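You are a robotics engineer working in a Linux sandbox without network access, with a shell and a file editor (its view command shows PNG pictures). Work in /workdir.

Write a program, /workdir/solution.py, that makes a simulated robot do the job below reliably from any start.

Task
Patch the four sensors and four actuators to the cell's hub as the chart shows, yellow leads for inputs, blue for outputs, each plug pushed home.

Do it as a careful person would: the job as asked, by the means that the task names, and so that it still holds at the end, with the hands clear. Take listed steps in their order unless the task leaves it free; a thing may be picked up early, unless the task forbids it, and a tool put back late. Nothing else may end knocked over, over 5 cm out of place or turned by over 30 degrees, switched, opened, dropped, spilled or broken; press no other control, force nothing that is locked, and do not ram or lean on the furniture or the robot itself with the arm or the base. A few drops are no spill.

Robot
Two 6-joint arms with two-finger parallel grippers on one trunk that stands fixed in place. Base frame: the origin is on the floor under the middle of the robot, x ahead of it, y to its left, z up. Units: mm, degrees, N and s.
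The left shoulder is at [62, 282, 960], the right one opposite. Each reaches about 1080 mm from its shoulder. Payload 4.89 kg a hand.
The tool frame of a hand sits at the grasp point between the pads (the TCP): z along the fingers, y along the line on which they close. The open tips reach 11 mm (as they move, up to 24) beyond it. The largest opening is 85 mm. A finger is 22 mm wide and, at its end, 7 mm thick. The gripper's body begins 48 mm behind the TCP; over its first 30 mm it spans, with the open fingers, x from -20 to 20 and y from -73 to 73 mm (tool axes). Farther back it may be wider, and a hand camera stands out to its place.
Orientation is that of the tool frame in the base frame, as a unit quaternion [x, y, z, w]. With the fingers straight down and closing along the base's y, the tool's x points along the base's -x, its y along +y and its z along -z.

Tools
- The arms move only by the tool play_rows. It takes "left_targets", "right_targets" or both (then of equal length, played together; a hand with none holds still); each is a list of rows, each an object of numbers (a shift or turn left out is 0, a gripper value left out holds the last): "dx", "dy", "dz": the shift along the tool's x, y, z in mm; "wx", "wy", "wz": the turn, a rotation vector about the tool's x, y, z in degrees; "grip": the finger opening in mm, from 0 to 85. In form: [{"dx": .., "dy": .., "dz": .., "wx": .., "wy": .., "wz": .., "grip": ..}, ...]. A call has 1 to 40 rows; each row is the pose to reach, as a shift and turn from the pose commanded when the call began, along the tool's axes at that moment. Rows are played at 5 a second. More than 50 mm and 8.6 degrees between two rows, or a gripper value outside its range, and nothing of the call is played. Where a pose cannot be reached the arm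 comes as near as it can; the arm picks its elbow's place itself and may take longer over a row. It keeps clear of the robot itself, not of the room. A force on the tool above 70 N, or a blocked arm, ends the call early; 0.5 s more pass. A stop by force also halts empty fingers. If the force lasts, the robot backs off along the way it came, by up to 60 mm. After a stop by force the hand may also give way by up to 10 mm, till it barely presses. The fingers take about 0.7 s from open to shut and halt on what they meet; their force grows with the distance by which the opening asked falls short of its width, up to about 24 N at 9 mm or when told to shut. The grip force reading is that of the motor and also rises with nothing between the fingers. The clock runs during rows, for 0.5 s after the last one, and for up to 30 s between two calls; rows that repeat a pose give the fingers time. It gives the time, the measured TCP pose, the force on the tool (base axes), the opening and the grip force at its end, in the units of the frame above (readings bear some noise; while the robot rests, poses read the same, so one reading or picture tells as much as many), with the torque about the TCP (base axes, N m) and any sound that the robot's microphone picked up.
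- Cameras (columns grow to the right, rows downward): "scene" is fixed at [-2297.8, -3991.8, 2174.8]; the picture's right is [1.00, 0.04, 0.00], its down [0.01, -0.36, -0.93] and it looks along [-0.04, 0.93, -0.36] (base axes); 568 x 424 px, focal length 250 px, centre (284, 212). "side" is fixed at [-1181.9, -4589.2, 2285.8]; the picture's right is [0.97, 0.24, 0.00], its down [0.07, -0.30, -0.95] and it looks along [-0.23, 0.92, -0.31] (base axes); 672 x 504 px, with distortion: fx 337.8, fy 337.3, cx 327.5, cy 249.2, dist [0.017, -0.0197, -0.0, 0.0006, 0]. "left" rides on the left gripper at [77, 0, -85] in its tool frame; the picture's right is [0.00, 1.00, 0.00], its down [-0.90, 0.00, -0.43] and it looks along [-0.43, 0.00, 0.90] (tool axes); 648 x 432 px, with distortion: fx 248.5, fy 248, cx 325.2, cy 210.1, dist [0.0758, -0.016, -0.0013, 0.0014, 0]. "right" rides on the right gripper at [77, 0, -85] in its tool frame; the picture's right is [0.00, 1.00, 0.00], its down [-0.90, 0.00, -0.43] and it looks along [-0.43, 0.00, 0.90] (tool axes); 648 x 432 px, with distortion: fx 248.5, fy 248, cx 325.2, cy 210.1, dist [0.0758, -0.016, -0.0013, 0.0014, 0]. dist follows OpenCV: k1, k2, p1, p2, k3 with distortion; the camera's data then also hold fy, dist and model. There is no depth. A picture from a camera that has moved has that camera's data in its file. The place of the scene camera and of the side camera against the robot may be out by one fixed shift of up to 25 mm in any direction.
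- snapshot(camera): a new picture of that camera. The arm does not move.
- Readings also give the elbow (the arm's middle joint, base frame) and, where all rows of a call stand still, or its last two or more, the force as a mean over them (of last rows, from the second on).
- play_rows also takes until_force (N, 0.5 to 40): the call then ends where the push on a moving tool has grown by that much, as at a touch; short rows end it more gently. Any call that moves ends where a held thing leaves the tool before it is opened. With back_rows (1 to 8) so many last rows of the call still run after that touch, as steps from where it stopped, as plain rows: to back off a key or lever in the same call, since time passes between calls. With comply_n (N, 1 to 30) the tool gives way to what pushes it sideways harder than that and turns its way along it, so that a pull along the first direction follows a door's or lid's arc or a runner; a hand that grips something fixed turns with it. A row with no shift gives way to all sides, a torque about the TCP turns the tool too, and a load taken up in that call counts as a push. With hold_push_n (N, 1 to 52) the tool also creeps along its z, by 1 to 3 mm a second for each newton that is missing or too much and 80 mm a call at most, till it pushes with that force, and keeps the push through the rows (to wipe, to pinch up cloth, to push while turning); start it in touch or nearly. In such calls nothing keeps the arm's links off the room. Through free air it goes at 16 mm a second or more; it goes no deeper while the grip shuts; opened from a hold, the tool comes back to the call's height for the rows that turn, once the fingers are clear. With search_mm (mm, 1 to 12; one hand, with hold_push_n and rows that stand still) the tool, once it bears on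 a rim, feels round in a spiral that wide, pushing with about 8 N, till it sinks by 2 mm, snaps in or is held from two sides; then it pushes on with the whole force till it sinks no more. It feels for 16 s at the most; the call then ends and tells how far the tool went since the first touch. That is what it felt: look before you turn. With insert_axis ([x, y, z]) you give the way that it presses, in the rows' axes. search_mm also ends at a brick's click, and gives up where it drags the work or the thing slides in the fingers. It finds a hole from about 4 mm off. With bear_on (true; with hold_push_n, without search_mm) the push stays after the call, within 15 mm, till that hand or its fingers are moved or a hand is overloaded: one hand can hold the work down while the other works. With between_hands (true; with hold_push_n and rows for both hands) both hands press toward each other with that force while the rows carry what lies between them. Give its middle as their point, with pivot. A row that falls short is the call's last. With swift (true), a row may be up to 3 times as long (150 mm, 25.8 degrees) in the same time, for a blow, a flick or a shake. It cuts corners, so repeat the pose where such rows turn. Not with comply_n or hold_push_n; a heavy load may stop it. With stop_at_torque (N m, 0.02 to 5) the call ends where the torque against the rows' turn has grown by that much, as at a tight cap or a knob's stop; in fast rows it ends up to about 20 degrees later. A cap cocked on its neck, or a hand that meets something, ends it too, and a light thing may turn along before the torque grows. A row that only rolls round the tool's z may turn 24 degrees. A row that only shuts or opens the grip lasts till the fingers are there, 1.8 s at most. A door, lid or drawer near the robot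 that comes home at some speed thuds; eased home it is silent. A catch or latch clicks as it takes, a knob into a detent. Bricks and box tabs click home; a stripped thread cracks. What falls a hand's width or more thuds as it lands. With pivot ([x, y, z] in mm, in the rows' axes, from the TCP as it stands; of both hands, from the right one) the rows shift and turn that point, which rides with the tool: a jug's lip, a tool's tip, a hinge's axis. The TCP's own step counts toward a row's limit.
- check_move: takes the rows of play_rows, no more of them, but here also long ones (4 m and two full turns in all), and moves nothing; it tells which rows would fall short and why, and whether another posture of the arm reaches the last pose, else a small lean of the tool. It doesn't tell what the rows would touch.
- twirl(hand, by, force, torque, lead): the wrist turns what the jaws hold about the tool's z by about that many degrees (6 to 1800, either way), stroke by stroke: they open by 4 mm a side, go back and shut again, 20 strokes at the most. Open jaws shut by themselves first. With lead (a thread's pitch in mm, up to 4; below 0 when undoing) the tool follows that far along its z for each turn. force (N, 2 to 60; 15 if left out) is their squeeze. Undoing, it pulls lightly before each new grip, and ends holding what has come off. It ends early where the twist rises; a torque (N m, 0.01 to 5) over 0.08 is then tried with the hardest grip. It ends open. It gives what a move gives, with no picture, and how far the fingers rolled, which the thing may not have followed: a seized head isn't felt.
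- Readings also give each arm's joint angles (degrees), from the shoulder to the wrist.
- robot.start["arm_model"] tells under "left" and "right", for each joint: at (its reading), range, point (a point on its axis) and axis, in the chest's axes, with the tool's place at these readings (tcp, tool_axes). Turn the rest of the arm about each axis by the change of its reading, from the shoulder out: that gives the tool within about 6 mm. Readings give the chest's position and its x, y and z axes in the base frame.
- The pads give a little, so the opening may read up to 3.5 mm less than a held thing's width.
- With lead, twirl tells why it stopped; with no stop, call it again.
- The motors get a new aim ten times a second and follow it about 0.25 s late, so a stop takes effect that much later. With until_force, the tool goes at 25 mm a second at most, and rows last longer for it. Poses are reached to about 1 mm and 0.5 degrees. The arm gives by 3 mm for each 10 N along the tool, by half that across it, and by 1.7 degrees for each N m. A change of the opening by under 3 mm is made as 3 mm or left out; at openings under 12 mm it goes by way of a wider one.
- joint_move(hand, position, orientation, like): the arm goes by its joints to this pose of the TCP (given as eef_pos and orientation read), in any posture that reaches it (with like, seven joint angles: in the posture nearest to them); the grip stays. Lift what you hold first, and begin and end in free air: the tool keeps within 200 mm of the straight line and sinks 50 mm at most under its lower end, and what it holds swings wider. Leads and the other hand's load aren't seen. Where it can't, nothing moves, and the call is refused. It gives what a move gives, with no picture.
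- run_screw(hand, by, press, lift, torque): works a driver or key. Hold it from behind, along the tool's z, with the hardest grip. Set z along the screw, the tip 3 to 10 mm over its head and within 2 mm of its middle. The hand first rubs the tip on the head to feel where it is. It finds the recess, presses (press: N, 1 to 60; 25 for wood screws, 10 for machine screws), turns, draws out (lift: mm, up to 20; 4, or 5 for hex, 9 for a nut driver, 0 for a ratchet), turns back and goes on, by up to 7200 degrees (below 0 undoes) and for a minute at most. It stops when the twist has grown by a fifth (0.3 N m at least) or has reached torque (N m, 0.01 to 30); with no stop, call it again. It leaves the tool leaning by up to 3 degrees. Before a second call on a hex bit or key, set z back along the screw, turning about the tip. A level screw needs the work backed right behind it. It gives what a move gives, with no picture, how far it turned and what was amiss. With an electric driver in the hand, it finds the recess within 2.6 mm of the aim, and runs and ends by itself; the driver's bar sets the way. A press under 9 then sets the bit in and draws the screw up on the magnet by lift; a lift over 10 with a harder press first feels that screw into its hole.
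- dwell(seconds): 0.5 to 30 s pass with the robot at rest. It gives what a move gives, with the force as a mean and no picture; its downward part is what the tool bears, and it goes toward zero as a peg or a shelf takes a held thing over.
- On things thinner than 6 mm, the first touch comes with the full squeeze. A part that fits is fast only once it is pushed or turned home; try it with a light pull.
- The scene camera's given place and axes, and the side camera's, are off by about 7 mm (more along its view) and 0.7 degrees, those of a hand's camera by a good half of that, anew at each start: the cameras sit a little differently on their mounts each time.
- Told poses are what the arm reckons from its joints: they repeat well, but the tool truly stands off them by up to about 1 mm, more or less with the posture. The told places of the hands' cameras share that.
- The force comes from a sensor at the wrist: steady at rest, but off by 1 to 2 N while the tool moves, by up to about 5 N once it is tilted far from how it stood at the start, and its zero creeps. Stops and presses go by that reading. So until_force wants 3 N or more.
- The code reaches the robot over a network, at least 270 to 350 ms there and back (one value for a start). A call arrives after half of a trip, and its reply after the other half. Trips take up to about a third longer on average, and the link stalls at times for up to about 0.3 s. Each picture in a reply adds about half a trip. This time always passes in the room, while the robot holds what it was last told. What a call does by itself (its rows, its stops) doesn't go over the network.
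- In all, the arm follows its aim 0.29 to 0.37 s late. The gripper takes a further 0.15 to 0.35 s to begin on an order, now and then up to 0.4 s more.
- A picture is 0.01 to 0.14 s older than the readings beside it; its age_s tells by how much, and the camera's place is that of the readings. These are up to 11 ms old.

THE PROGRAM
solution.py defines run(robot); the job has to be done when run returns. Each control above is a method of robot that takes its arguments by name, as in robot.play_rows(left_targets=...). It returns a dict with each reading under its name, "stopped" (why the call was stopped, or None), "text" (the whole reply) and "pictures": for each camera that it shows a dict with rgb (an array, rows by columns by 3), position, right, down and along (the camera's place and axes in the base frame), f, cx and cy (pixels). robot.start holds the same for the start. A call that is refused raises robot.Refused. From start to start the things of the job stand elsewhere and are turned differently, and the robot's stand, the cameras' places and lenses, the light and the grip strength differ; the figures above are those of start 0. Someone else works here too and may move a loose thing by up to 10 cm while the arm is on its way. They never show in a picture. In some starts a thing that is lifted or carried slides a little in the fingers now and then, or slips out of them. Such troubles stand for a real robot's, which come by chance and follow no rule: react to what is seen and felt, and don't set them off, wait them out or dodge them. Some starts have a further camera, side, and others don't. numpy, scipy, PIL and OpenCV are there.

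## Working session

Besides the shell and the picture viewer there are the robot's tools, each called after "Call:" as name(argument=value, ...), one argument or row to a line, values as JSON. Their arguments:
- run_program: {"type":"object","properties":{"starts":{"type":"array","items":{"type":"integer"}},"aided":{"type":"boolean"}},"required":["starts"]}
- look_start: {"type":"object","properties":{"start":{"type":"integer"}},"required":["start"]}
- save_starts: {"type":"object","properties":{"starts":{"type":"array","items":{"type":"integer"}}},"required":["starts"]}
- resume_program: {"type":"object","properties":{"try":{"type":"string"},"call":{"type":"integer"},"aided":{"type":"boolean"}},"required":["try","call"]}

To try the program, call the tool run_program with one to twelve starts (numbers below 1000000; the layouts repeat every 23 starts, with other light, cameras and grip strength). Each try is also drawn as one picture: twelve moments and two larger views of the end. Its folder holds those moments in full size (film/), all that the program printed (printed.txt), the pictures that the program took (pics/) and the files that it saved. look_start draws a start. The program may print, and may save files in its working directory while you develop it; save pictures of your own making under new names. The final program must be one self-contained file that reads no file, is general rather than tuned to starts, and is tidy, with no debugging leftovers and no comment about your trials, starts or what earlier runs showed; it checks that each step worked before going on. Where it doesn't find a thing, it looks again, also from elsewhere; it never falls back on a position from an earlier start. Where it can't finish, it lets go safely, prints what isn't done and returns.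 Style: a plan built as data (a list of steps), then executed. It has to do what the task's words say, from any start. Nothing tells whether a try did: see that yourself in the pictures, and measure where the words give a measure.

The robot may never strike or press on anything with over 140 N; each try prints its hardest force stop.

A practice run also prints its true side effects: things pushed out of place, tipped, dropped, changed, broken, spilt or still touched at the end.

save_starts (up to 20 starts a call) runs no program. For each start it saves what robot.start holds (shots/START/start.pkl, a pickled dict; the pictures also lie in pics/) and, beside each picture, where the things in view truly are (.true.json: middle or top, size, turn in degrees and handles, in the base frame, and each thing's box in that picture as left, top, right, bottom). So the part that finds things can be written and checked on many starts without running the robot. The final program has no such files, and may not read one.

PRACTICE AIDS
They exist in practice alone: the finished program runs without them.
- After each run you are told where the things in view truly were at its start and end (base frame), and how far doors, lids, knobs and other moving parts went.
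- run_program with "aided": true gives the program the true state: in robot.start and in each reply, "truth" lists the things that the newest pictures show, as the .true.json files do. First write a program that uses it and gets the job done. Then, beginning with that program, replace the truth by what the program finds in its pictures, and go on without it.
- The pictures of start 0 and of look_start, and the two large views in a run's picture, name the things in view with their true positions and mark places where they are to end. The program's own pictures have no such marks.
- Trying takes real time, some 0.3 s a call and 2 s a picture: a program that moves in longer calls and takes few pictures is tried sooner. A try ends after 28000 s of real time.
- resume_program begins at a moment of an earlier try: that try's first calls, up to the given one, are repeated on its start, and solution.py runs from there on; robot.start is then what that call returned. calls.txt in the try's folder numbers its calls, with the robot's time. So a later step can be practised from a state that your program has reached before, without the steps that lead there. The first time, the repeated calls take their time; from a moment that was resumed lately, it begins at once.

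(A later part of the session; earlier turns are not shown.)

```bash
cd /workdir/dev; cat src/70_job.py
```

```text
# ---------------------------------------------------------------- the job

HANGING_HEIGHT = 850.0
SEATED_HEIGHT = COLLAR[1]
PIN_LENGTH = PIN[1] - PIN[0]
# Views as (camera's place, target, heading of the fingers); y and the heading count toward the hand's own side.
BOARD_VIEWS = [((-220, 0, 290), (30, 0, 0), 0), ((-200, -70, 150), (70, 20, 0), 20), ((-150, 0, 95), (100, 0, 0), 0),
               ((-130, 150, 130), (30, -60, 0), -50), ((-50, 70, 210), (-40, -20, 0), -85)]
CHART_VIEWS = [((20, 0, 230), (330, 0, 120), 0), ((-30, 40, 200), (330, 0, 130), 0),
               ((20, -60, 230), (330, -60, 120), 0), ((20, 80, 230), (330, 80, 120), 0),
               ((-100, 0, 260), (330, 0, 150), 0)]
LEAD_VIEWS = [((-130, 280, 270), (-40, 280, -38), 0), ((-10, 280, 270), (120, 280, -38), 0),
              ((-130, 460, 270), (0, 460, -38), 0), ((-130, 70, 290), (-30, 70, 0), 0),
              ((-220, 200, 270), (-170, 200, -38), 0), ((30, 320, 200), (230, 320, -38), 0)]
CHECK_VIEWS = [((-30, 290, 130), (0, 40, 0), -85), ((-130, 240, 140), (10, 40, 0), -55),
               ((40, 270, 150), (10, 40, 0), -95), ((-240, 70, 150), (0, 50, 0), -5)]
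# The hand-over keeps the cord nearly straight, so that no loop can catch on a gripper. Each stage gives the
# holder's place from the hanging spot and the giver's place from the holder, as (toward the giver, up).
HAND_OVER = [((-40, 40), (170, 170)), ((-60, 130), (225, 0)), ((-50, 190), (174, -121)), ((-40, 220), (110, -180))]
# Each try at a hanging plug turns the view and swings the holder by so many degrees, and raises it so far.
CATCH_TRIES = [(0, 0, 0), (0, 0, 0), (10, 0, 100), (-10, 55, 100), (0, 55, 100), (10, -30, 100), (0, 25, 100),
               (-10, 0, 0)]
# The way of a hand that lays a lead down, as (ahead of the board's middle, above the bench).
LAYING = [(85, 300), (85, 200), (-20, 130), (-80, 35)]
EASY_PICK = 45.0


@dataclass(order=True)
class Pick:
    """A way to take a lying plug."""
    cost: float
    hand: Hand = field(compare=False)
    views: list = field(compare=False)
    plug: Plug = field(compare=False)
    grasp: Pose = field(compare=False)
    width: float = field(compare=False)


class Job:
    """The steps of the job. Each does nothing if its end is already reached, and raises Trouble if it fails."""

    def __init__(self, robot):
        self.rig = Rig(robot)
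        self.board = None
        self.wiring = {}
        self.seated = set()
        self.missed = []
        self.hanging_side = 1

    # ------------------------------------------------------------ places and ways

    def view_pose(self, hand, view, shift=0.0):
        place, target, turned = view
        middle = np.array([825.0, 0.0, BENCH_GUESS + JACK_HEIGHT]) if self.board is None else self.board.position
        mirror = [1, hand.side, 1]
        return looking(middle + np.multiply(place, mirror) + shift * LEFT, middle + np.multiply(target, mirror),
                       hand.side * turned)

    def hanging_spot(self, side):
        """Where a lead's free plug is to hang: over the bench, beside the board and in reach of both hands."""
        outward = min(side * self.board.position[1] + 280, 370)
        return np.array([self.board.position[0] - 105 - max(outward - 330, 0) / 2, side * outward, HANGING_HEIGHT])

    def is_over_board(self, point):
        return abs(self.board.local(point)[1]) < 195

    def hand_for(self, jack):
        """The hand on a device's own side serves it; the other one reaches over to the hub."""
        colour = JACK_COLOURS[jack]
        return self.rig.on_side(SIDES[colour] if jack in DEVICES[colour] else -SIDES[colour])

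    def jack_azimuth(self, jack):
        return 180 - self.hand_for(jack).side * (65 if jack in DEVICES[JACK_COLOURS[jack]] else 5)

    def seated_plug(self, hand, jack):
        return Plug(hand.board.world(JACKS[jack]) + SEATED_HEIGHT * UP, -UP)

    def over_jack(self, jack, height):
        """The pose that holds the plug for this jack so high over its place in it."""
        hand = self.hand_for(jack)
        return presenting(hand.plug, self.seated_plug(hand, jack).at(-height), self.jack_azimuth(jack))

    def holders(self):
        return [hand for hand in self.rig.hands if hand.plug]

    def park(self, *hands):
        paths = {hand: [hand.above(hand.pose), holding([540, hand.side * 400, 1030], 180, 10)]
                 for hand in hands}
        paths = {hand: path for hand, path in paths.items() if distance(hand.pose.position, path[1].position) > 20}
        if paths:
            self.rig.move(paths, grip=WIDE_OPEN)

    @staticmethod
    def travel(hand, goal, **options):
        """Goes up, across above the cords on the board, and down to the goal."""
        hand.move(hand.above(hand.pose), hand.above(goal), goal, **options)

    # ------------------------------------------------------------ getting to know the cell

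    def survey(self, hand):
        """Finds the board, and from its jacks how the hand's camera sits."""
        self.park(self.rig.other(hand))
        for shift in (0, 150, -150):
            if self.board is None:
                self.board = find_board(hand.look_from(self.view_pose(hand, BOARD_VIEWS[0], shift), grip=WIDE_OPEN))
        if self.board is None:
            raise Trouble("the board isn't in sight")
        views = [hand.look_from(self.view_pose(hand, view), grip=WIDE_OPEN) for view in BOARD_VIEWS]
        board, mount_error, good = calibrate(views, self.board)
        if not good:
            raise Trouble("the jacks aren't where the board has them")
        self.board, hand.board, hand.mount_error = board, board, mount_error

    def study_chart(self):
        hand = self.rig.on_side(self.board.position[1] - 20)
        self.park(self.rig.other(hand))
        for pose in filter(hand.reaches, (self.view_pose(hand, view) for view in CHART_VIEWS)):
            self.travel(hand, pose, grip=WIDE_OPEN)
            self.wiring = read_chart(hand.look())
            if self.wiring:
                return
        raise Trouble("the chart can't be read")

    # ------------------------------------------------------------ taking a lead

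    def easiest_pick(self, hand, colour, views, plugs):
        """The cheapest way in which the hand can take one of the plugs, or None. What failed before costs more."""
        picks = [Pick(cost + sum(8 * pose.is_near(old, 180) + 8 * pose.is_near(old) for old in self.missed),
                      hand, views, plug, pose, width)
                 for plug in plugs if plug.misfit < GOOD_FIT and abs(plug.axis[2]) < 0.6
                 for cost, pose, width in flat_grasps(colour, plug, plugs, views, hand.board)]
        return next((pick for pick in sorted(picks)
                     if hand.reaches(pick.grasp) and hand.reaches(pick.grasp.shifted(60 * UP))), None)

    def find_lead(self, colour):
        """Looks over the bench, from place to place, till it sees a loose lead that is easy to take."""
        picks = []
        for side, view in product((SIDES[colour], -SIDES[colour]), LEAD_VIEWS):
            hand = self.rig.on_side(side)
            poses = [self.view_pose(hand, view, shift * side) for shift in (-40, 40)]
            if not all(map(hand.reaches, poses)):
                continue
            self.park(self.rig.other(hand))
            self.travel(hand, poses[0], grip=WIDE_OPEN)
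            views = [hand.look(), hand.look_from(poses[1])]
            across = side * (view[1][1] + np.arange(-260, 260, 3))
            region = self.board.position + grid(np.arange(-270, 270, 3), across, np.arange(4, 54, 3) - JACK_HEIGHT)
            plugs = find_plugs(views, colour, region, LEVEL_AXES)
            picks += filter(None, [self.easiest_pick(hand, colour, views, plugs)])
            if picks and min(picks).cost < EASY_PICK:
                break
        if not picks:
            raise Trouble(f"no loose {colour} lead is in sight and in reach")
        return min(picks)

    def take_lead(self, jacks):
        """Picks a lead up by one plug, unless one is already in hand or in one of the jacks."""
        if self.holders() or not self.seated.isdisjoint(jacks):
            return
        colour = JACK_COLOURS[jacks[0]]
        pick = self.find_lead(colour)
        hand, plug = pick.hand, pick.plug
        self.missed.append(pick.grasp)
        self.park(self.rig.other(hand))
        self.travel(hand, pick.grasp.shifted(55 * UP), grip=50)
        close_up = hand.look()
        now = fit_plug([close_up], colour, plug, give=np.array([30, 30, 0.1]), swing=np.array([1, 1, 0.005]))
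        if now.misfit > 1.5 * GOOD_FIT or distance(now.centre, plug.centre) > 4 or now.axis @ plug.axis < 0.97:
            raise Trouble("the plug no longer lies where it was seen")
        grasp = pick.grasp.shifted(fit_plug([*pick.views, close_up], colour, plug).centre - plug.centre)
        hand.move(grasp.shifted(22 * UP), stride=12, grip=PICK_OPENING)
        hand.move(grasp, stride=6, until_force=8)
        if distance(hand.pose.position, grasp.position) < 2.2:
            hand.grip(0)
        if not hand.pinches(pick.width):
            hand.grip(CATCH_OPENING)
            hand.move(hand.pose.shifted(60 * UP), stride=20)
            raise Trouble("the fingers didn't get the lead")
        hand.plug, self.hanging_side = now.seen_from(hand.pose), hand.side
        self.missed.pop()

    @staticmethod
    def hanging_from(hand, point):
        """The pose that holds the hand's plug at the point, with the cord leaving toward the other hand."""
        return holding(point, 180 - hand.side * 90, 0) if hand.holds_flat() else holding(point, 180 - hand.side * 75)

    def hang(self, holder, spot):
        """Lets the lead hang from the holder alone, with its free plug at the spot."""
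        giver = self.rig.other(holder)
        inward, upward = (66, 280 - holder.stub()) if holder.holds_flat() else (40, 220)
        goal = self.hanging_from(holder, spot + upward * UP - inward * giver.side * LEFT)
        if giver.plug:
            self.hand_over(giver, holder, spot)
        elif holder.holds_flat() and holder.pose.position[2] < HANGING_HEIGHT:
            self.lift(holder, goal, spot)
        elif distance(holder.pose.position[:2], spot[:2]) > 200 or self.is_over_board(holder.pose.position):
            self.park(giver)
            clear = goal.position[2] + 80
            holder.move(holder.above(holder.pose, clear), holder.above(goal, clear), stride=25)
        if distance(holder.pose.position, goal.position) > 5:
            holder.move(goal, stride=14)

    def lift(self, holder, goal, spot):
        """Raises a lead from the bench along its own line, so that it doesn't sweep the others."""
        here = holder.pose
        foot = here.position - 90 * holder.plug.carried_by(here).axis
        over = goal.shifted((foot - spot) * [1, 1, 0])
        height = goal.position[2] + 80 * any(map(self.is_over_board, np.linspace(foot, spot, 10)))
        low = holder.above(over.shifted(-130 * UP), 0)
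        holder.move(here.shifted(50 * UP), holder.above(here.toward(low, 0.3), low.position[2] - 80), low, stride=30)
        holder.move(holder.above(over, height), holder.above(goal, height), stride=14)

    def hand_over(self, giver, holder, spot):
        """Takes the holder above the giver, which then lets go."""
        away = giver.side * LEFT
        stages = HAND_OVER if giver.pose.position[2] > holder.pose.position[2] + 100 else HAND_OVER[1:]
        span = 1 - giver.stub() / 270 if giver.holds_flat() else 0.87
        places = [(spot + np.dot(own, [away, UP]), span * np.dot(apart, [away, UP])) for own, apart in stages]
        self.rig.move({holder: [self.hanging_from(holder, place) for place, _ in places],
                       giver: [self.hanging_from(giver, place + apart) for place, apart in places]}, stride=25)
        giver.grip(50)
        giver.move(giver.pose.shifted(50 * away + 40 * UP))

    def shake_loose(self, holder):
        """Tips the holder over, so that a cord that lies on it slides off."""
        here = holder.pose
        tipped = holding(here.position + 30 * UP, 180 - holder.side * 90, -50)
        while not holder.reaches(tipped) and distance(tipped.position, here.position) > 5:
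            tipped = here.toward(tipped, 0.85)
        holder.move(tipped)
        self.rig.wait(1.0)
        holder.move(here)

    def catch(self, jack, jacks):
        """Takes the plug for this jack upright, as it hangs from the other hand."""
        hand, colour = self.hand_for(jack), JACK_COLOURS[jack]
        holder, home = self.rig.other(hand), self.hanging_spot(self.hanging_side)
        if hand.ready or holder.plug is None or not self.seated.isdisjoint(jacks):
            return
        self.hang(holder, home)
        hung, seen = holder.pose, False
        for attempt, (aside, swing, rise) in enumerate(CATCH_TRIES):
            spot = home + rise * UP
            swung = hung.swung(holder.side * swing, home).shifted(rise * UP)
            if attempt and not holder.reaches(swung):
                continue
            azimuth = 180 - hand.side * (aside + (70 if hand.side == self.hanging_side else 45))
            first, second = (holding(spot + 70 * heading(azimuth + turned) + 45 * UP, azimuth + turned)
                             for turned in (hand.side * 25, -hand.side * 25))
            if attempt == 2 and not seen:
                self.park(hand)
                self.shake_loose(holder)
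            if distance(hand.pose.position, first.position) > 250:
                self.travel(hand, first, grip=WIDE_OPEN)
            else:
                hand.move(backed(hand.pose, 35), first, grip=WIDE_OPEN)
            if not holder.pose.is_near(swung):
                holder.move(swung, stride=4)
            if attempt:
                self.rig.wait(1.5)
            views = [hand.look(), hand.look_from(second)]
            if holder.plug is None:
                raise Trouble("the lead slipped out of the fingers")
            span = np.arange(-70, 71, 2.5)
            found = find_plugs(views, colour, spot + grid(span, span, span), HANGING_AXES)
            if found:
                seen = True
                plug = min(found, key=lambda plug: distance(plug.centre, spot) + 200 * plug.misfit)
                if self.take_hanging(hand, colour, plug, views, azimuth):
                    return
        self.lay_down()
        raise Trouble("no plug hung still where it could be taken")

    def take_hanging(self, hand, colour, plug, views, azimuth):
        """Looks at the plug from close by and grips it if it hangs still; tells whether it did."""
        azimuth = catching_azimuth(hand, plug, azimuth)
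        if azimuth is None:
            return False
        grasp = upright_grasp(plug, azimuth)
        hand.move(backed(grasp, 65), backed(grasp, 35), stride=25, grip=CATCH_OPENING)
        views = [*views, hand.look()]
        plug = fit_plug(views, colour, plug)
        if plug.misfit > GOOD_FIT or unrest(views[-1], hand.look(), colour, plug) > 0.15:
            return False
        self.close_on(hand, colour, sharpened(views, plug), azimuth)
        return True

    def close_on(self, hand, colour, plug, azimuth):
        """Grips an upright plug and notes how it sits in the fingers."""
        hand.move(upright_grasp(plug, azimuth), stride=15)
        hand.grip(0)
        if hand.pinches(2 * PLUG_RADIUS):
            held = plug.seen_from(hand.pose)
            held = Plug(held.centre * [1, 0, 1], unit(held.axis * [1, 0, 1]))
            slide = body_end(hand.look(), colour, held.carried_by(hand.pose))
            if slide is not None and abs(slide) < 2:
                hand.plug, hand.ready, hand.slid = Plug(held.at(slide), held.axis), True, slide
                return
        self.let_go(hand)
        raise Trouble("the fingers didn't get the plug")

    @staticmethod
    def still_ready(hand, colour):
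        """Notes how far the plug has slid in the fingers, and tells whether it can still be pushed home."""
        if hand.ready:
            slide = body_end(hand.look(), colour, hand.plug.carried_by(hand.pose))
            hand.ready = slide is not None and -3.5 < hand.slid + slide < 5.5
            if hand.ready:
                hand.plug, hand.slid = Plug(hand.plug.at(slide), hand.plug.axis), hand.slid + slide
        return hand.ready

    def lay_down(self):
        """Lays the lead in hand out straight on the bench, on its holder's side of the board."""
        holder = max(self.rig.hands, key=lambda hand: (hand.plug is not None, hand.side * self.hanging_side))
        spot = self.hanging_spot(holder.side)
        if len(self.holders()) == 2:
            self.hang(holder, spot)
        self.park(self.rig.other(holder))
        self.hang(holder, spot)
        beside = self.board.position * [1, 0, 1] + spot * LEFT - JACK_HEIGHT * UP
        holder.move(*(holding(beside + [ahead, 0, height], 180) for ahead, height in LAYING), stride=25)
        holder.grip(50)
        self.park(holder)

    # ------------------------------------------------------------ plugging in

    def carry(self, jacks):
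        """Brings both plugs over their jacks, the second one a little aside."""
        if not self.seated.isdisjoint(jacks):
            return
        (port, device), colour = jacks, JACK_COLOURS[jacks[0]]
        first, second = map(self.hand_for, jacks)
        if not (first.ready and second.ready):
            raise Trouble("the plugs aren't both in hand")
        gap = JACKS[device][0] - JACKS[port][0]
        aside = second.side * 40 * LEFT + (np.clip(gap, -90, 90) - gap) * AHEAD
        goals = {first: self.over_jack(port, 35), second: self.over_jack(device, 75).shifted(aside)}
        middle, paths = (first.pose.position + second.pose.position) / 2, {}
        for hand, goal in goals.items():
            level = Pose(middle + hand.side * 97 * LEFT, hand.pose.axes).at_height(TRAVEL_HEIGHT)
            paths[hand] = [hand.pose.toward(level, 0.5).shifted(hand.side * 20 * LEFT), level,
                           hand.above(goal), goal]
        self.rig.move(paths, stride=30)
        if not all([self.still_ready(hand, colour) for hand in goals]):
            raise Trouble("a plug has moved in the fingers")

    def plug_in(self, jack):
        """Pushes a plug home in the jack."""
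        hand, colour = self.hand_for(jack), JACK_COLOURS[jack]
        if jack in self.seated:
            return
        for _ in range(3):
            if hand.ready:
                hand.move(self.over_jack(jack, 30), stride=20)
            if not self.still_ready(hand, colour):
                break
            if self.push_home(hand, self.over_jack(jack, 0)):
                self.seated.add(jack)
                return
        hand.ready = False
        raise Trouble(f"the plug didn't go home in {jack}")

    def push_home(self, hand, home):
        """Feels for the hole and presses; tells whether the plug snapped in."""
        hand.move(home.shifted((PIN_LENGTH + 3) * UP), stride=10)
        self.rig.heard("snap")
        self.rig.play({hand: [{"dx": 0}] * 6}, insert_axis=(-UP @ hand.pose.axes).tolist(), hold_push_n=24, search_mm=5)
        if self.rig.heard("snap"):
            return True
        if hand.pose.position[2] < home.position[2] + PIN_LENGTH - 1:
            hand.move(hand.pose.shifted(-24 * UP), stride=1.5, until_force=20)
        return self.rig.heard("snap")

    @staticmethod
    def let_go(hand):
        """Opens just enough for an upright plug, and backs away from it and its cord."""
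        hand.grip(24)
        back = backed(hand.pose, 25).shifted(20 * UP)
        hand.move(back, back.shifted(-60 * back.axes[:, 2]), stride=15)

    def leave(self, jack):
        """Takes the hand away from the plug that it has seated."""
        hand = self.hand_for(jack)
        if hand.plug:
            self.let_go(hand)
        self.park(hand)

    def confirm(self, jacks):
        """Makes sure that both plugs are still in, if one was heard to come out."""
        if self.rig.heard("pop"):
            self.inspect()
        if not self.seated.issuperset(jacks):
            raise Trouble("a plug has come out again")

    def inspect(self):
        """Looks at every seated plug, and forgets those that aren't home."""
        doubtful = set(self.seated)
        for hand in self.rig.hands:
            for pose in filter(hand.reaches, (self.view_pose(hand, view) for view in CHECK_VIEWS)):
                if any(SIDES[JACK_COLOURS[jack]] == hand.side for jack in doubtful):
                    self.park(self.rig.other(hand))
                    self.travel(hand, pose, grip=WIDE_OPEN)
                    view = hand.look()
                    doubtful = {jack for jack in doubtful
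                                if not stands_at(view, JACK_COLOURS[jack], self.seated_plug(hand, jack))}
        self.seated -= doubtful

    # ------------------------------------------------------------ after trouble

    def unplug(self, jacks):
        """Makes ready for a new try: draws a single seated plug out again if its partner can't follow it."""
        for jack, empty in permutations(jacks):
            if jack in self.seated and empty not in self.seated and not self.hand_for(empty).ready:
                self.pull_out(jack, empty)
        if self.seated.isdisjoint(jacks):
            self.rise()

    def pull_out(self, jack, empty):
        """Takes the plug out of the jack, while its partner is kept near the empty one."""
        hand, other, colour = self.hand_for(jack), self.hand_for(empty), JACK_COLOURS[jack]
        plug, azimuth = self.seated_plug(hand, jack), self.jack_azimuth(jack)
        if other.plug:
            other.move(self.over_jack(empty, 75).shifted(other.side * 30 * LEFT), stride=20)
        else:
            self.park(other)
        grasp = upright_grasp(plug, azimuth)
        self.travel(hand, grasp.shifted(-60 * grasp.axes[:, 2]), grip=PASS_OPENING)
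        self.close_on(hand, colour, plug, azimuth)
        hand.move(hand.pose.shifted(25 * UP), stride=4)
        self.seated.remove(jack)
        self.still_ready(hand, colour)

    def rise(self):
        """Lifts what the hands hold over the board clear of it."""
        low = [hand for hand in self.holders() if self.is_over_board(hand.pose.position)]
        if low:
            self.rig.move({hand: [hand.above(hand.pose)] for hand in low}, stride=25)

    def give_up(self, jacks):
        """Leaves the lead on the bench, or on the board if one of its plugs is in."""
        if self.holders() and self.seated.isdisjoint(jacks):
            self.rise()
            self.lay_down()
        for hand in self.holders():
            self.let_go(hand)
        self.park(*self.rig.hands)
```

```bash
cd /workdir/dev; cat src/10_core.py src/20_hand.py src/30_view.py
```

```text
from dataclasses import dataclass, field
from itertools import combinations, permutations, product

import cv2
import numpy as np
from scipy.ndimage import gaussian_filter1d
from scipy.optimize import least_squares
from scipy.spatial.distance import cdist
from scipy.spatial.transform import Rotation

UP = np.array([0.0, 0.0, 1.0])
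AHEAD = np.array([1.0, 0.0, 0.0])
LEFT = np.array([0.0, 1.0, 0.0])


class Trouble(Exception):
    """A step didn't work."""


# ---------------------------------------------------------------- geometry

def unit(vector):
    vector = np.asarray(vector, float)
    return vector / np.linalg.norm(vector, axis=-1, keepdims=True)


def distance(a, b):
    return float(np.linalg.norm(np.subtract(a, b)))


def heading(degrees):
    """The level direction that lies so many degrees to the left of straight ahead."""
    return np.array([np.cos(np.radians(degrees)), np.sin(np.radians(degrees)), 0.0])


def turn(rotation_vector):
    return Rotation.from_rotvec(rotation_vector, degrees=True).as_matrix()


def turn_between(start, end):
    """The rotation vector, in the axes of start, that takes start to end."""
    return Rotation.from_matrix(start.T @ end).as_rotvec(degrees=True)


def angle_between(a, b):
    return float(np.degrees(np.arccos(np.clip(unit(a) @ unit(b), -1, 1))))


def frame(z, x):
    """Axes with this z, and an x as near to the given one as can be."""
    z = unit(z)
    x = unit(x - (x @ z) * z)
    return np.column_stack([x, np.cross(z, x), z])


def frame_about(axis):
    return frame(axis, np.eye(3)[np.argmin(np.abs(axis))])


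def grid(*ranges):
    return np.stack(np.meshgrid(*ranges, indexing="ij"), -1).astype(float)


@dataclass
class Pose:
    position: np.ndarray
    axes: np.ndarray

    @staticmethod
    def placing(local, point, axes):
        """The pose with these axes that puts its own point `local` at `point`."""
        return Pose(np.asarray(point, float) - axes @ local, axes)

    def world(self, local):
        return np.asarray(local) @ self.axes.T + self.position

    def local(self, points):
        return (np.asarray(points) - self.position) @ self.axes

    def shifted(self, shift):
        return Pose(self.position + shift, self.axes)

    def swung(self, degrees, point):
        """The pose turned about the vertical through the point."""
        return Pose(point + turn(degrees * UP) @ (self.position - point), turn(degrees * UP) @ self.axes)

    def at_height(self, height):
        return self.shifted((height - self.position[2]) * UP)

    def at_least(self, height):
        return self.at_height(max(height, self.position[2]))

    def is_near(self, other, degrees=5):
        return (distance(self.position, other.position) < 15
                and np.linalg.norm(turn_between(self.axes, other.axes)) < degrees)

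    @property
    def roll(self):
        """How far the y axis is turned about the vertical, from the base's y."""
        return float(np.degrees(np.arctan2(-self.axes[0, 1], self.axes[1, 1])))

    def turn_to(self, other):
        """The turn about the vertical, never by way of the back, and the tilt that is left besides."""
        roll = other.roll - self.roll
        return roll, turn_between(turn(roll * UP) @ self.axes, other.axes)

    def toward(self, other, share):
        roll, tilt = self.turn_to(other)
        return Pose(self.position + share * (other.position - self.position),
                    turn(share * roll * UP) @ self.axes @ turn(share * tilt))

# ---------------------------------------------------------------- the robot

CAMERA_MOUNT = Pose(np.array([77.0, 0.0, -85.0]), frame(np.array([-0.4305, 0.0, 0.9026]), LEFT))
WIDE_OPEN = 85.0
TRAVEL_HEIGHT = 985.0
LOWEST_WRIST = 925.0


def fingertip_reach(opening):
    return 24.0 - 13.0 * (opening / WIDE_OPEN) ** 2


def slab(half_x, outline):
    """Corners of a prism: an outline of (y, z) points, extended by half_x either way."""
    return np.array([(x, y, z) for x in (-half_x, half_x) for y, z in outline], float)


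def finger_parts(opening):
    """The palm and the fingers as convex parts, in the tool frame."""
    inner, tip = opening / 2, fingertip_reach(opening)
    knuckle = -70 - 20 * (opening / WIDE_OPEN) ** 2
    finger = [slab(11, [(inner, tip), (inner + 6, tip), (inner + 12, tip - 7), (inner + 12, tip - 38),
                        (inner, tip - 38)]),
              slab(16, [(inner, tip - 38), (inner + 26, tip - 42), (65 + opening / 10, knuckle),
                        (40, -95), (5, -85), (inner / 2, -55)])]
    palm = slab(10, [(-24, -48), (24, -48), (40, -80), (38, -100), (-38, -100), (-40, -80)])
    return finger + [part * [1, -1, 1] for part in finger] + [palm]


class Arm:
    """Where an arm can go, from the model of its joints."""
    JOINTS = [0, 1, 3, 4, 5, 6]

    def __init__(self, start, name):
        model = start["arm_model"][name]
        chest = Pose(np.array(start["chest position"]), np.array(start["chest axes"]).T)
        self.rest = np.array(model["at"])[self.JOINTS]
        self.limits = np.array(model["range"])[self.JOINTS] + [4, -4]
        self.limits[2, 0] += 10
        self.points = chest.world(np.array(model["point"])[self.JOINTS])
        self.axes = unit(np.array(model["axis"])[self.JOINTS] @ chest.axes.T)
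        tool_axes = Rotation.from_matrix(chest.axes @ np.array(model["tool_axes"]).T).as_matrix()
        self.tool = Pose(chest.world(model["tcp"]), tool_axes)

    def forward(self, angles):
        """The tool's pose, and each joint's point and axis."""
        link, points, axes = Pose(np.zeros(3), np.eye(3)), [], []
        for point, axis, spin in zip(self.points, self.axes, turn(self.axes * (angles - self.rest)[:, None])):
            points.append(link.world(point))
            axes.append(link.axes @ axis)
            link = Pose(link.world(point - spin @ point), link.axes @ spin)
        return Pose(link.world(self.tool.position), link.axes @ self.tool.axes), np.array(points), np.array(axes)

    def solve(self, goal, angles):
        """Joint angles near the given ones that reach the goal, or None."""
        for _ in range(25):
            tool, points, axes = self.forward(angles)
            error = np.r_[(goal.position - tool.position) / 300,
                          Rotation.from_matrix(goal.axes @ tool.axes.T).as_rotvec()]
            if error @ error < 1e-5:
                return angles
            jacobian = np.vstack([np.cross(axes, tool.position - points).T / 300, axes.T])
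            step = np.degrees(np.linalg.solve(jacobian.T @ jacobian + 1e-4 * np.eye(6), jacobian.T @ error))
            angles = np.clip(angles + step / max(1, np.abs(step).max() / 25), *self.limits.T)
        return None


class Hand:
    """One gripper with its camera, its latest readings and what it holds."""

    def __init__(self, rig, name):
        self.rig, self.name = rig, name
        self.side = 1 if name == "left" else -1
        self.arm = Arm(rig.robot.start, name)
        self.mount_error = np.zeros(6)
        self.board = None
        self.plug = None
        self.ready = False
        self.slid = 0.0

    def read(self, reply):
        self.pose = Pose(np.array(reply[self.name + "_eef_pos"], float),
                         Rotation.from_quat(reply[self.name + "_orientation"]).as_matrix())
        self.force = np.array(reply[self.name + "_contact_force"], float)
        self.opening = reply[self.name + "_grip_width"]
        if self.opening < 2:
            self.plug = None
        self.ready = self.ready and self.plug is not None and self.pinches(2 * PLUG_RADIUS)

    def pinches(self, width):
        return abs(self.opening - width) < 1.2

    def holds_flat(self):
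        """Whether the lead lies across the fingertips, as it was taken from the bench."""
        return self.plug.axis[2] < 0.4

    def stub(self):
        """How much of the lead's length sticks out beyond the fingers."""
        return float(np.linalg.norm(self.plug.centre[:2]))

    def reaches(self, pose):
        """Whether the arm gets there in its usual posture, with its wrist clear of the things on the bench."""
        guess = np.array([10.0, 45.0, 70.0, 120.0, 90.0, np.clip(self.side * pose.roll, -160, 160)])
        angles = self.arm.solve(pose, guess) if abs(pose.roll) < 168 else None
        return angles is not None and self.arm.forward(angles)[1][2:5, 2].min() > LOWEST_WRIST

    def above(self, pose, height=TRAVEL_HEIGHT):
        """The pose raised to the height, and drawn toward the shoulder as far as the arm needs."""
        high = pose.at_least(height)
        inward = unit((self.arm.points[0] - high.position) * [1, 1, 0])
        return next(filter(self.reaches, (high.shifted(step * inward) for step in range(0, 120, 15))), high)

    def rows(self, path, counts, grip):
        rows, here = [], self.pose
        for goal, count in zip(path, counts):
            for share in np.arange(1, count + 1) / count:
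                pose = here.toward(goal, share)
                values = np.r_[self.pose.local(pose.position), turn_between(self.pose.axes, pose.axes)]
                rows.append(dict(zip(("dx", "dy", "dz", "wx", "wy", "wz"), values.round(3).tolist())))
            here = goal
        return rows if grip is None else [dict(row, grip=float(grip)) for row in rows]

    def move(self, *path, **options):
        return self.rig.move({self: path}, **options)

    def grip(self, opening):
        self.plug, self.ready = None, False
        self.rig.play({self: [{"grip": float(opening)}] * 3})

    def look(self):
        picture = self.rig.robot.snapshot(camera=self.name)["pictures"][self.name]
        return View(picture, self.mount_error, self.opening)

    def look_from(self, pose, **options):
        self.move(pose, **options)
        return self.look()


class Rig:
    """Both hands, moved along paths of tool poses."""
    MOST_ROWS = 40

    def __init__(self, robot):
        self.robot = robot
        self.left, self.right = self.hands = Hand(self, "left"), Hand(self, "right")
        self.sounds = ""
        self.note(robot.start)

    def other(self, hand):
        return self.right if hand is self.left else self.left

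    def on_side(self, side):
        return self.left if side > 0 else self.right

    def note(self, reply):
        for hand in self.hands:
            hand.read(reply)
        self.sounds += reply.get("heard") or ""
        return reply

    def heard(self, sound):
        """Whether there has been such a sound since this was last asked."""
        times = self.sounds.count(sound)
        self.sounds = self.sounds.replace(sound, "")
        return times > 0

    def wait(self, seconds):
        self.note(self.robot.dwell(seconds=seconds))

    def play(self, rows, **options):
        try:
            reply = self.robot.play_rows(**{hand.name + "_targets": own for hand, own in rows.items()}, **options)
        except self.robot.Refused as refusal:
            raise Trouble(f"a move was refused: {refusal}") from None
        return self.note(reply)

    def move(self, paths, stride=45.0, grip=None, **options):
        """Takes hands through equally long lists of poses together, at stride mm a row.

        Returns whether they got there; that they didn't is trouble unless a touch was to end the move."""
        legs = [[max(distance(a.position, b.position) / stride, np.hypot(*map(np.linalg.norm, a.turn_to(b))) / 7.0, 1)
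                 for a, b in zip([hand.pose, *path], path)] for hand, path in paths.items()]
        counts = np.ceil(np.max(legs, axis=0)).astype(int)
        if counts.sum() > self.MOST_ROWS:
            if len(counts) == 1:
                paths = {hand: [hand.pose.toward(path[0], 0.5), path[0]] for hand, path in paths.items()}
            return all(self.move({hand: path[part] for hand, path in paths.items()}, stride, grip, **options)
                       for part in (np.s_[:1], np.s_[1:]))
        reply = self.play({hand: hand.rows(path, counts, grip) for hand, path in paths.items()}, **options)
        if reply["stopped"] and "until_force" not in options:
            raise Trouble(f"a move was stopped: {reply['stopped']}")
        if not reply["stopped"] and not all(hand.pose.is_near(path[-1]) for hand, path in paths.items()):
            raise Trouble("a move fell short")
        return not reply["stopped"]

# ---------------------------------------------------------------- pictures

def tint(rgb, colour):
    """How much each pixel has the leads' colour, from 0 to 1."""
    red, green, blue = np.moveaxis(rgb.astype(np.float32), -1, 0)
    total = red + green + blue + 30
    if colour == "yellow":
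        strength = (np.minimum(red, green) - blue - np.maximum(0, 0.72 * red - green) * 3
                    - np.maximum(0, green - red)) / total
        return np.clip((strength - 0.07) / 0.15, 0, 1)
    return np.clip(((blue - np.maximum(red, green)) / total - 0.07) / 0.10, 0, 1)


class View:
    """A picture of a hand's camera, with the geometry to measure in it."""

    def __init__(self, picture, mount_error, opening):
        self.rgb = np.ascontiguousarray(picture["rgb"])
        self.focal = np.array([picture["f"], picture.get("fy", picture["f"])], float)
        self.centre = np.array([picture["cx"], picture["cy"]], float)
        self.distortion = np.asarray(picture.get("dist", np.zeros(5)), float)
        self.told = Pose(np.array(picture["position"], float),
                         frame(np.array(picture["along"], float), np.array(picture["right"], float)))
        self.tool = Pose.placing(CAMERA_MOUNT.position, self.told.position, self.told.axes @ CAMERA_MOUNT.axes.T)
        self.opening = opening
        self.tints = {}
        self.correct(mount_error)
        self.clear = self.beside_fingers()

    def correct(self, mount_error):
        self.camera = Pose(self.told.world(mount_error[:3]), self.told.axes @ turn(mount_error[3:]))

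    def pixels(self, points):
        """Where points lie in the picture; far outside it for those that the lens doesn't take in."""
        local = self.camera.local(points)
        depth = np.maximum(local[..., 2], 1.0)
        x, y = np.clip(local[..., 0] / depth, -1.8, 1.8), np.clip(local[..., 1] / depth, -1.3, 1.3)
        k1, k2, p1, p2, k3 = self.distortion
        r2 = x * x + y * y
        gain = 1 + r2 * (k1 + r2 * (k2 + r2 * k3))
        bent = np.stack([x * gain + 2 * p1 * x * y + p2 * (r2 + 2 * x * x),
                         y * gain + p1 * (r2 + 2 * y * y) + 2 * p2 * x * y], -1)
        return np.where(local[..., 2:] > 1.0, bent * self.focal + self.centre, -1e3)

    def scale(self, points):
        """Pixels to a millimetre at these points."""
        return self.focal[0] / np.maximum(self.camera.local(points)[..., 2], 1.0)

    def sample(self, image, points):
        """The image's values where the points lie, zero outside it."""
        spots = self.pixels(points).astype(np.float32)
        flat = spots.reshape(-1, 2)
        padded = np.pad(flat, ((0, 1024 - len(flat) % 1024), (0, 0))).reshape(-1, 1024, 2)
        values = cv2.remap(image, padded, None, cv2.INTER_LINEAR)
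        return values.reshape(-1, *image.shape[2:])[:len(flat)].reshape(spots.shape[:-1] + image.shape[2:])

    def tint(self, colour):
        if colour not in self.tints:
            self.tints[colour] = tint(self.rgb, colour)
        return self.tints[colour]

    def beside_fingers(self):
        """1 where the hand's own fingers don't hide the scene, else 0."""
        clear = np.ones(self.rgb.shape[:2], np.float32)
        for part in finger_parts(self.opening):
            outline = cv2.convexHull(self.pixels(self.tool.world(part)).round().astype(np.int32))
            cv2.fillConvexPoly(clear, outline, 0)
        return cv2.erode(clear, np.ones((3, 3), np.uint8))


def looking(camera_place, target, tool_heading):
    """The tool pose whose camera looks from there at the target, the fingers toward the given heading."""
    along = unit(np.subtract(target, camera_place))
    axes = frame(along, np.cross(UP, heading(tool_heading))) @ CAMERA_MOUNT.axes.T
    return Pose.placing(CAMERA_MOUNT.position, camera_place, axes)
```

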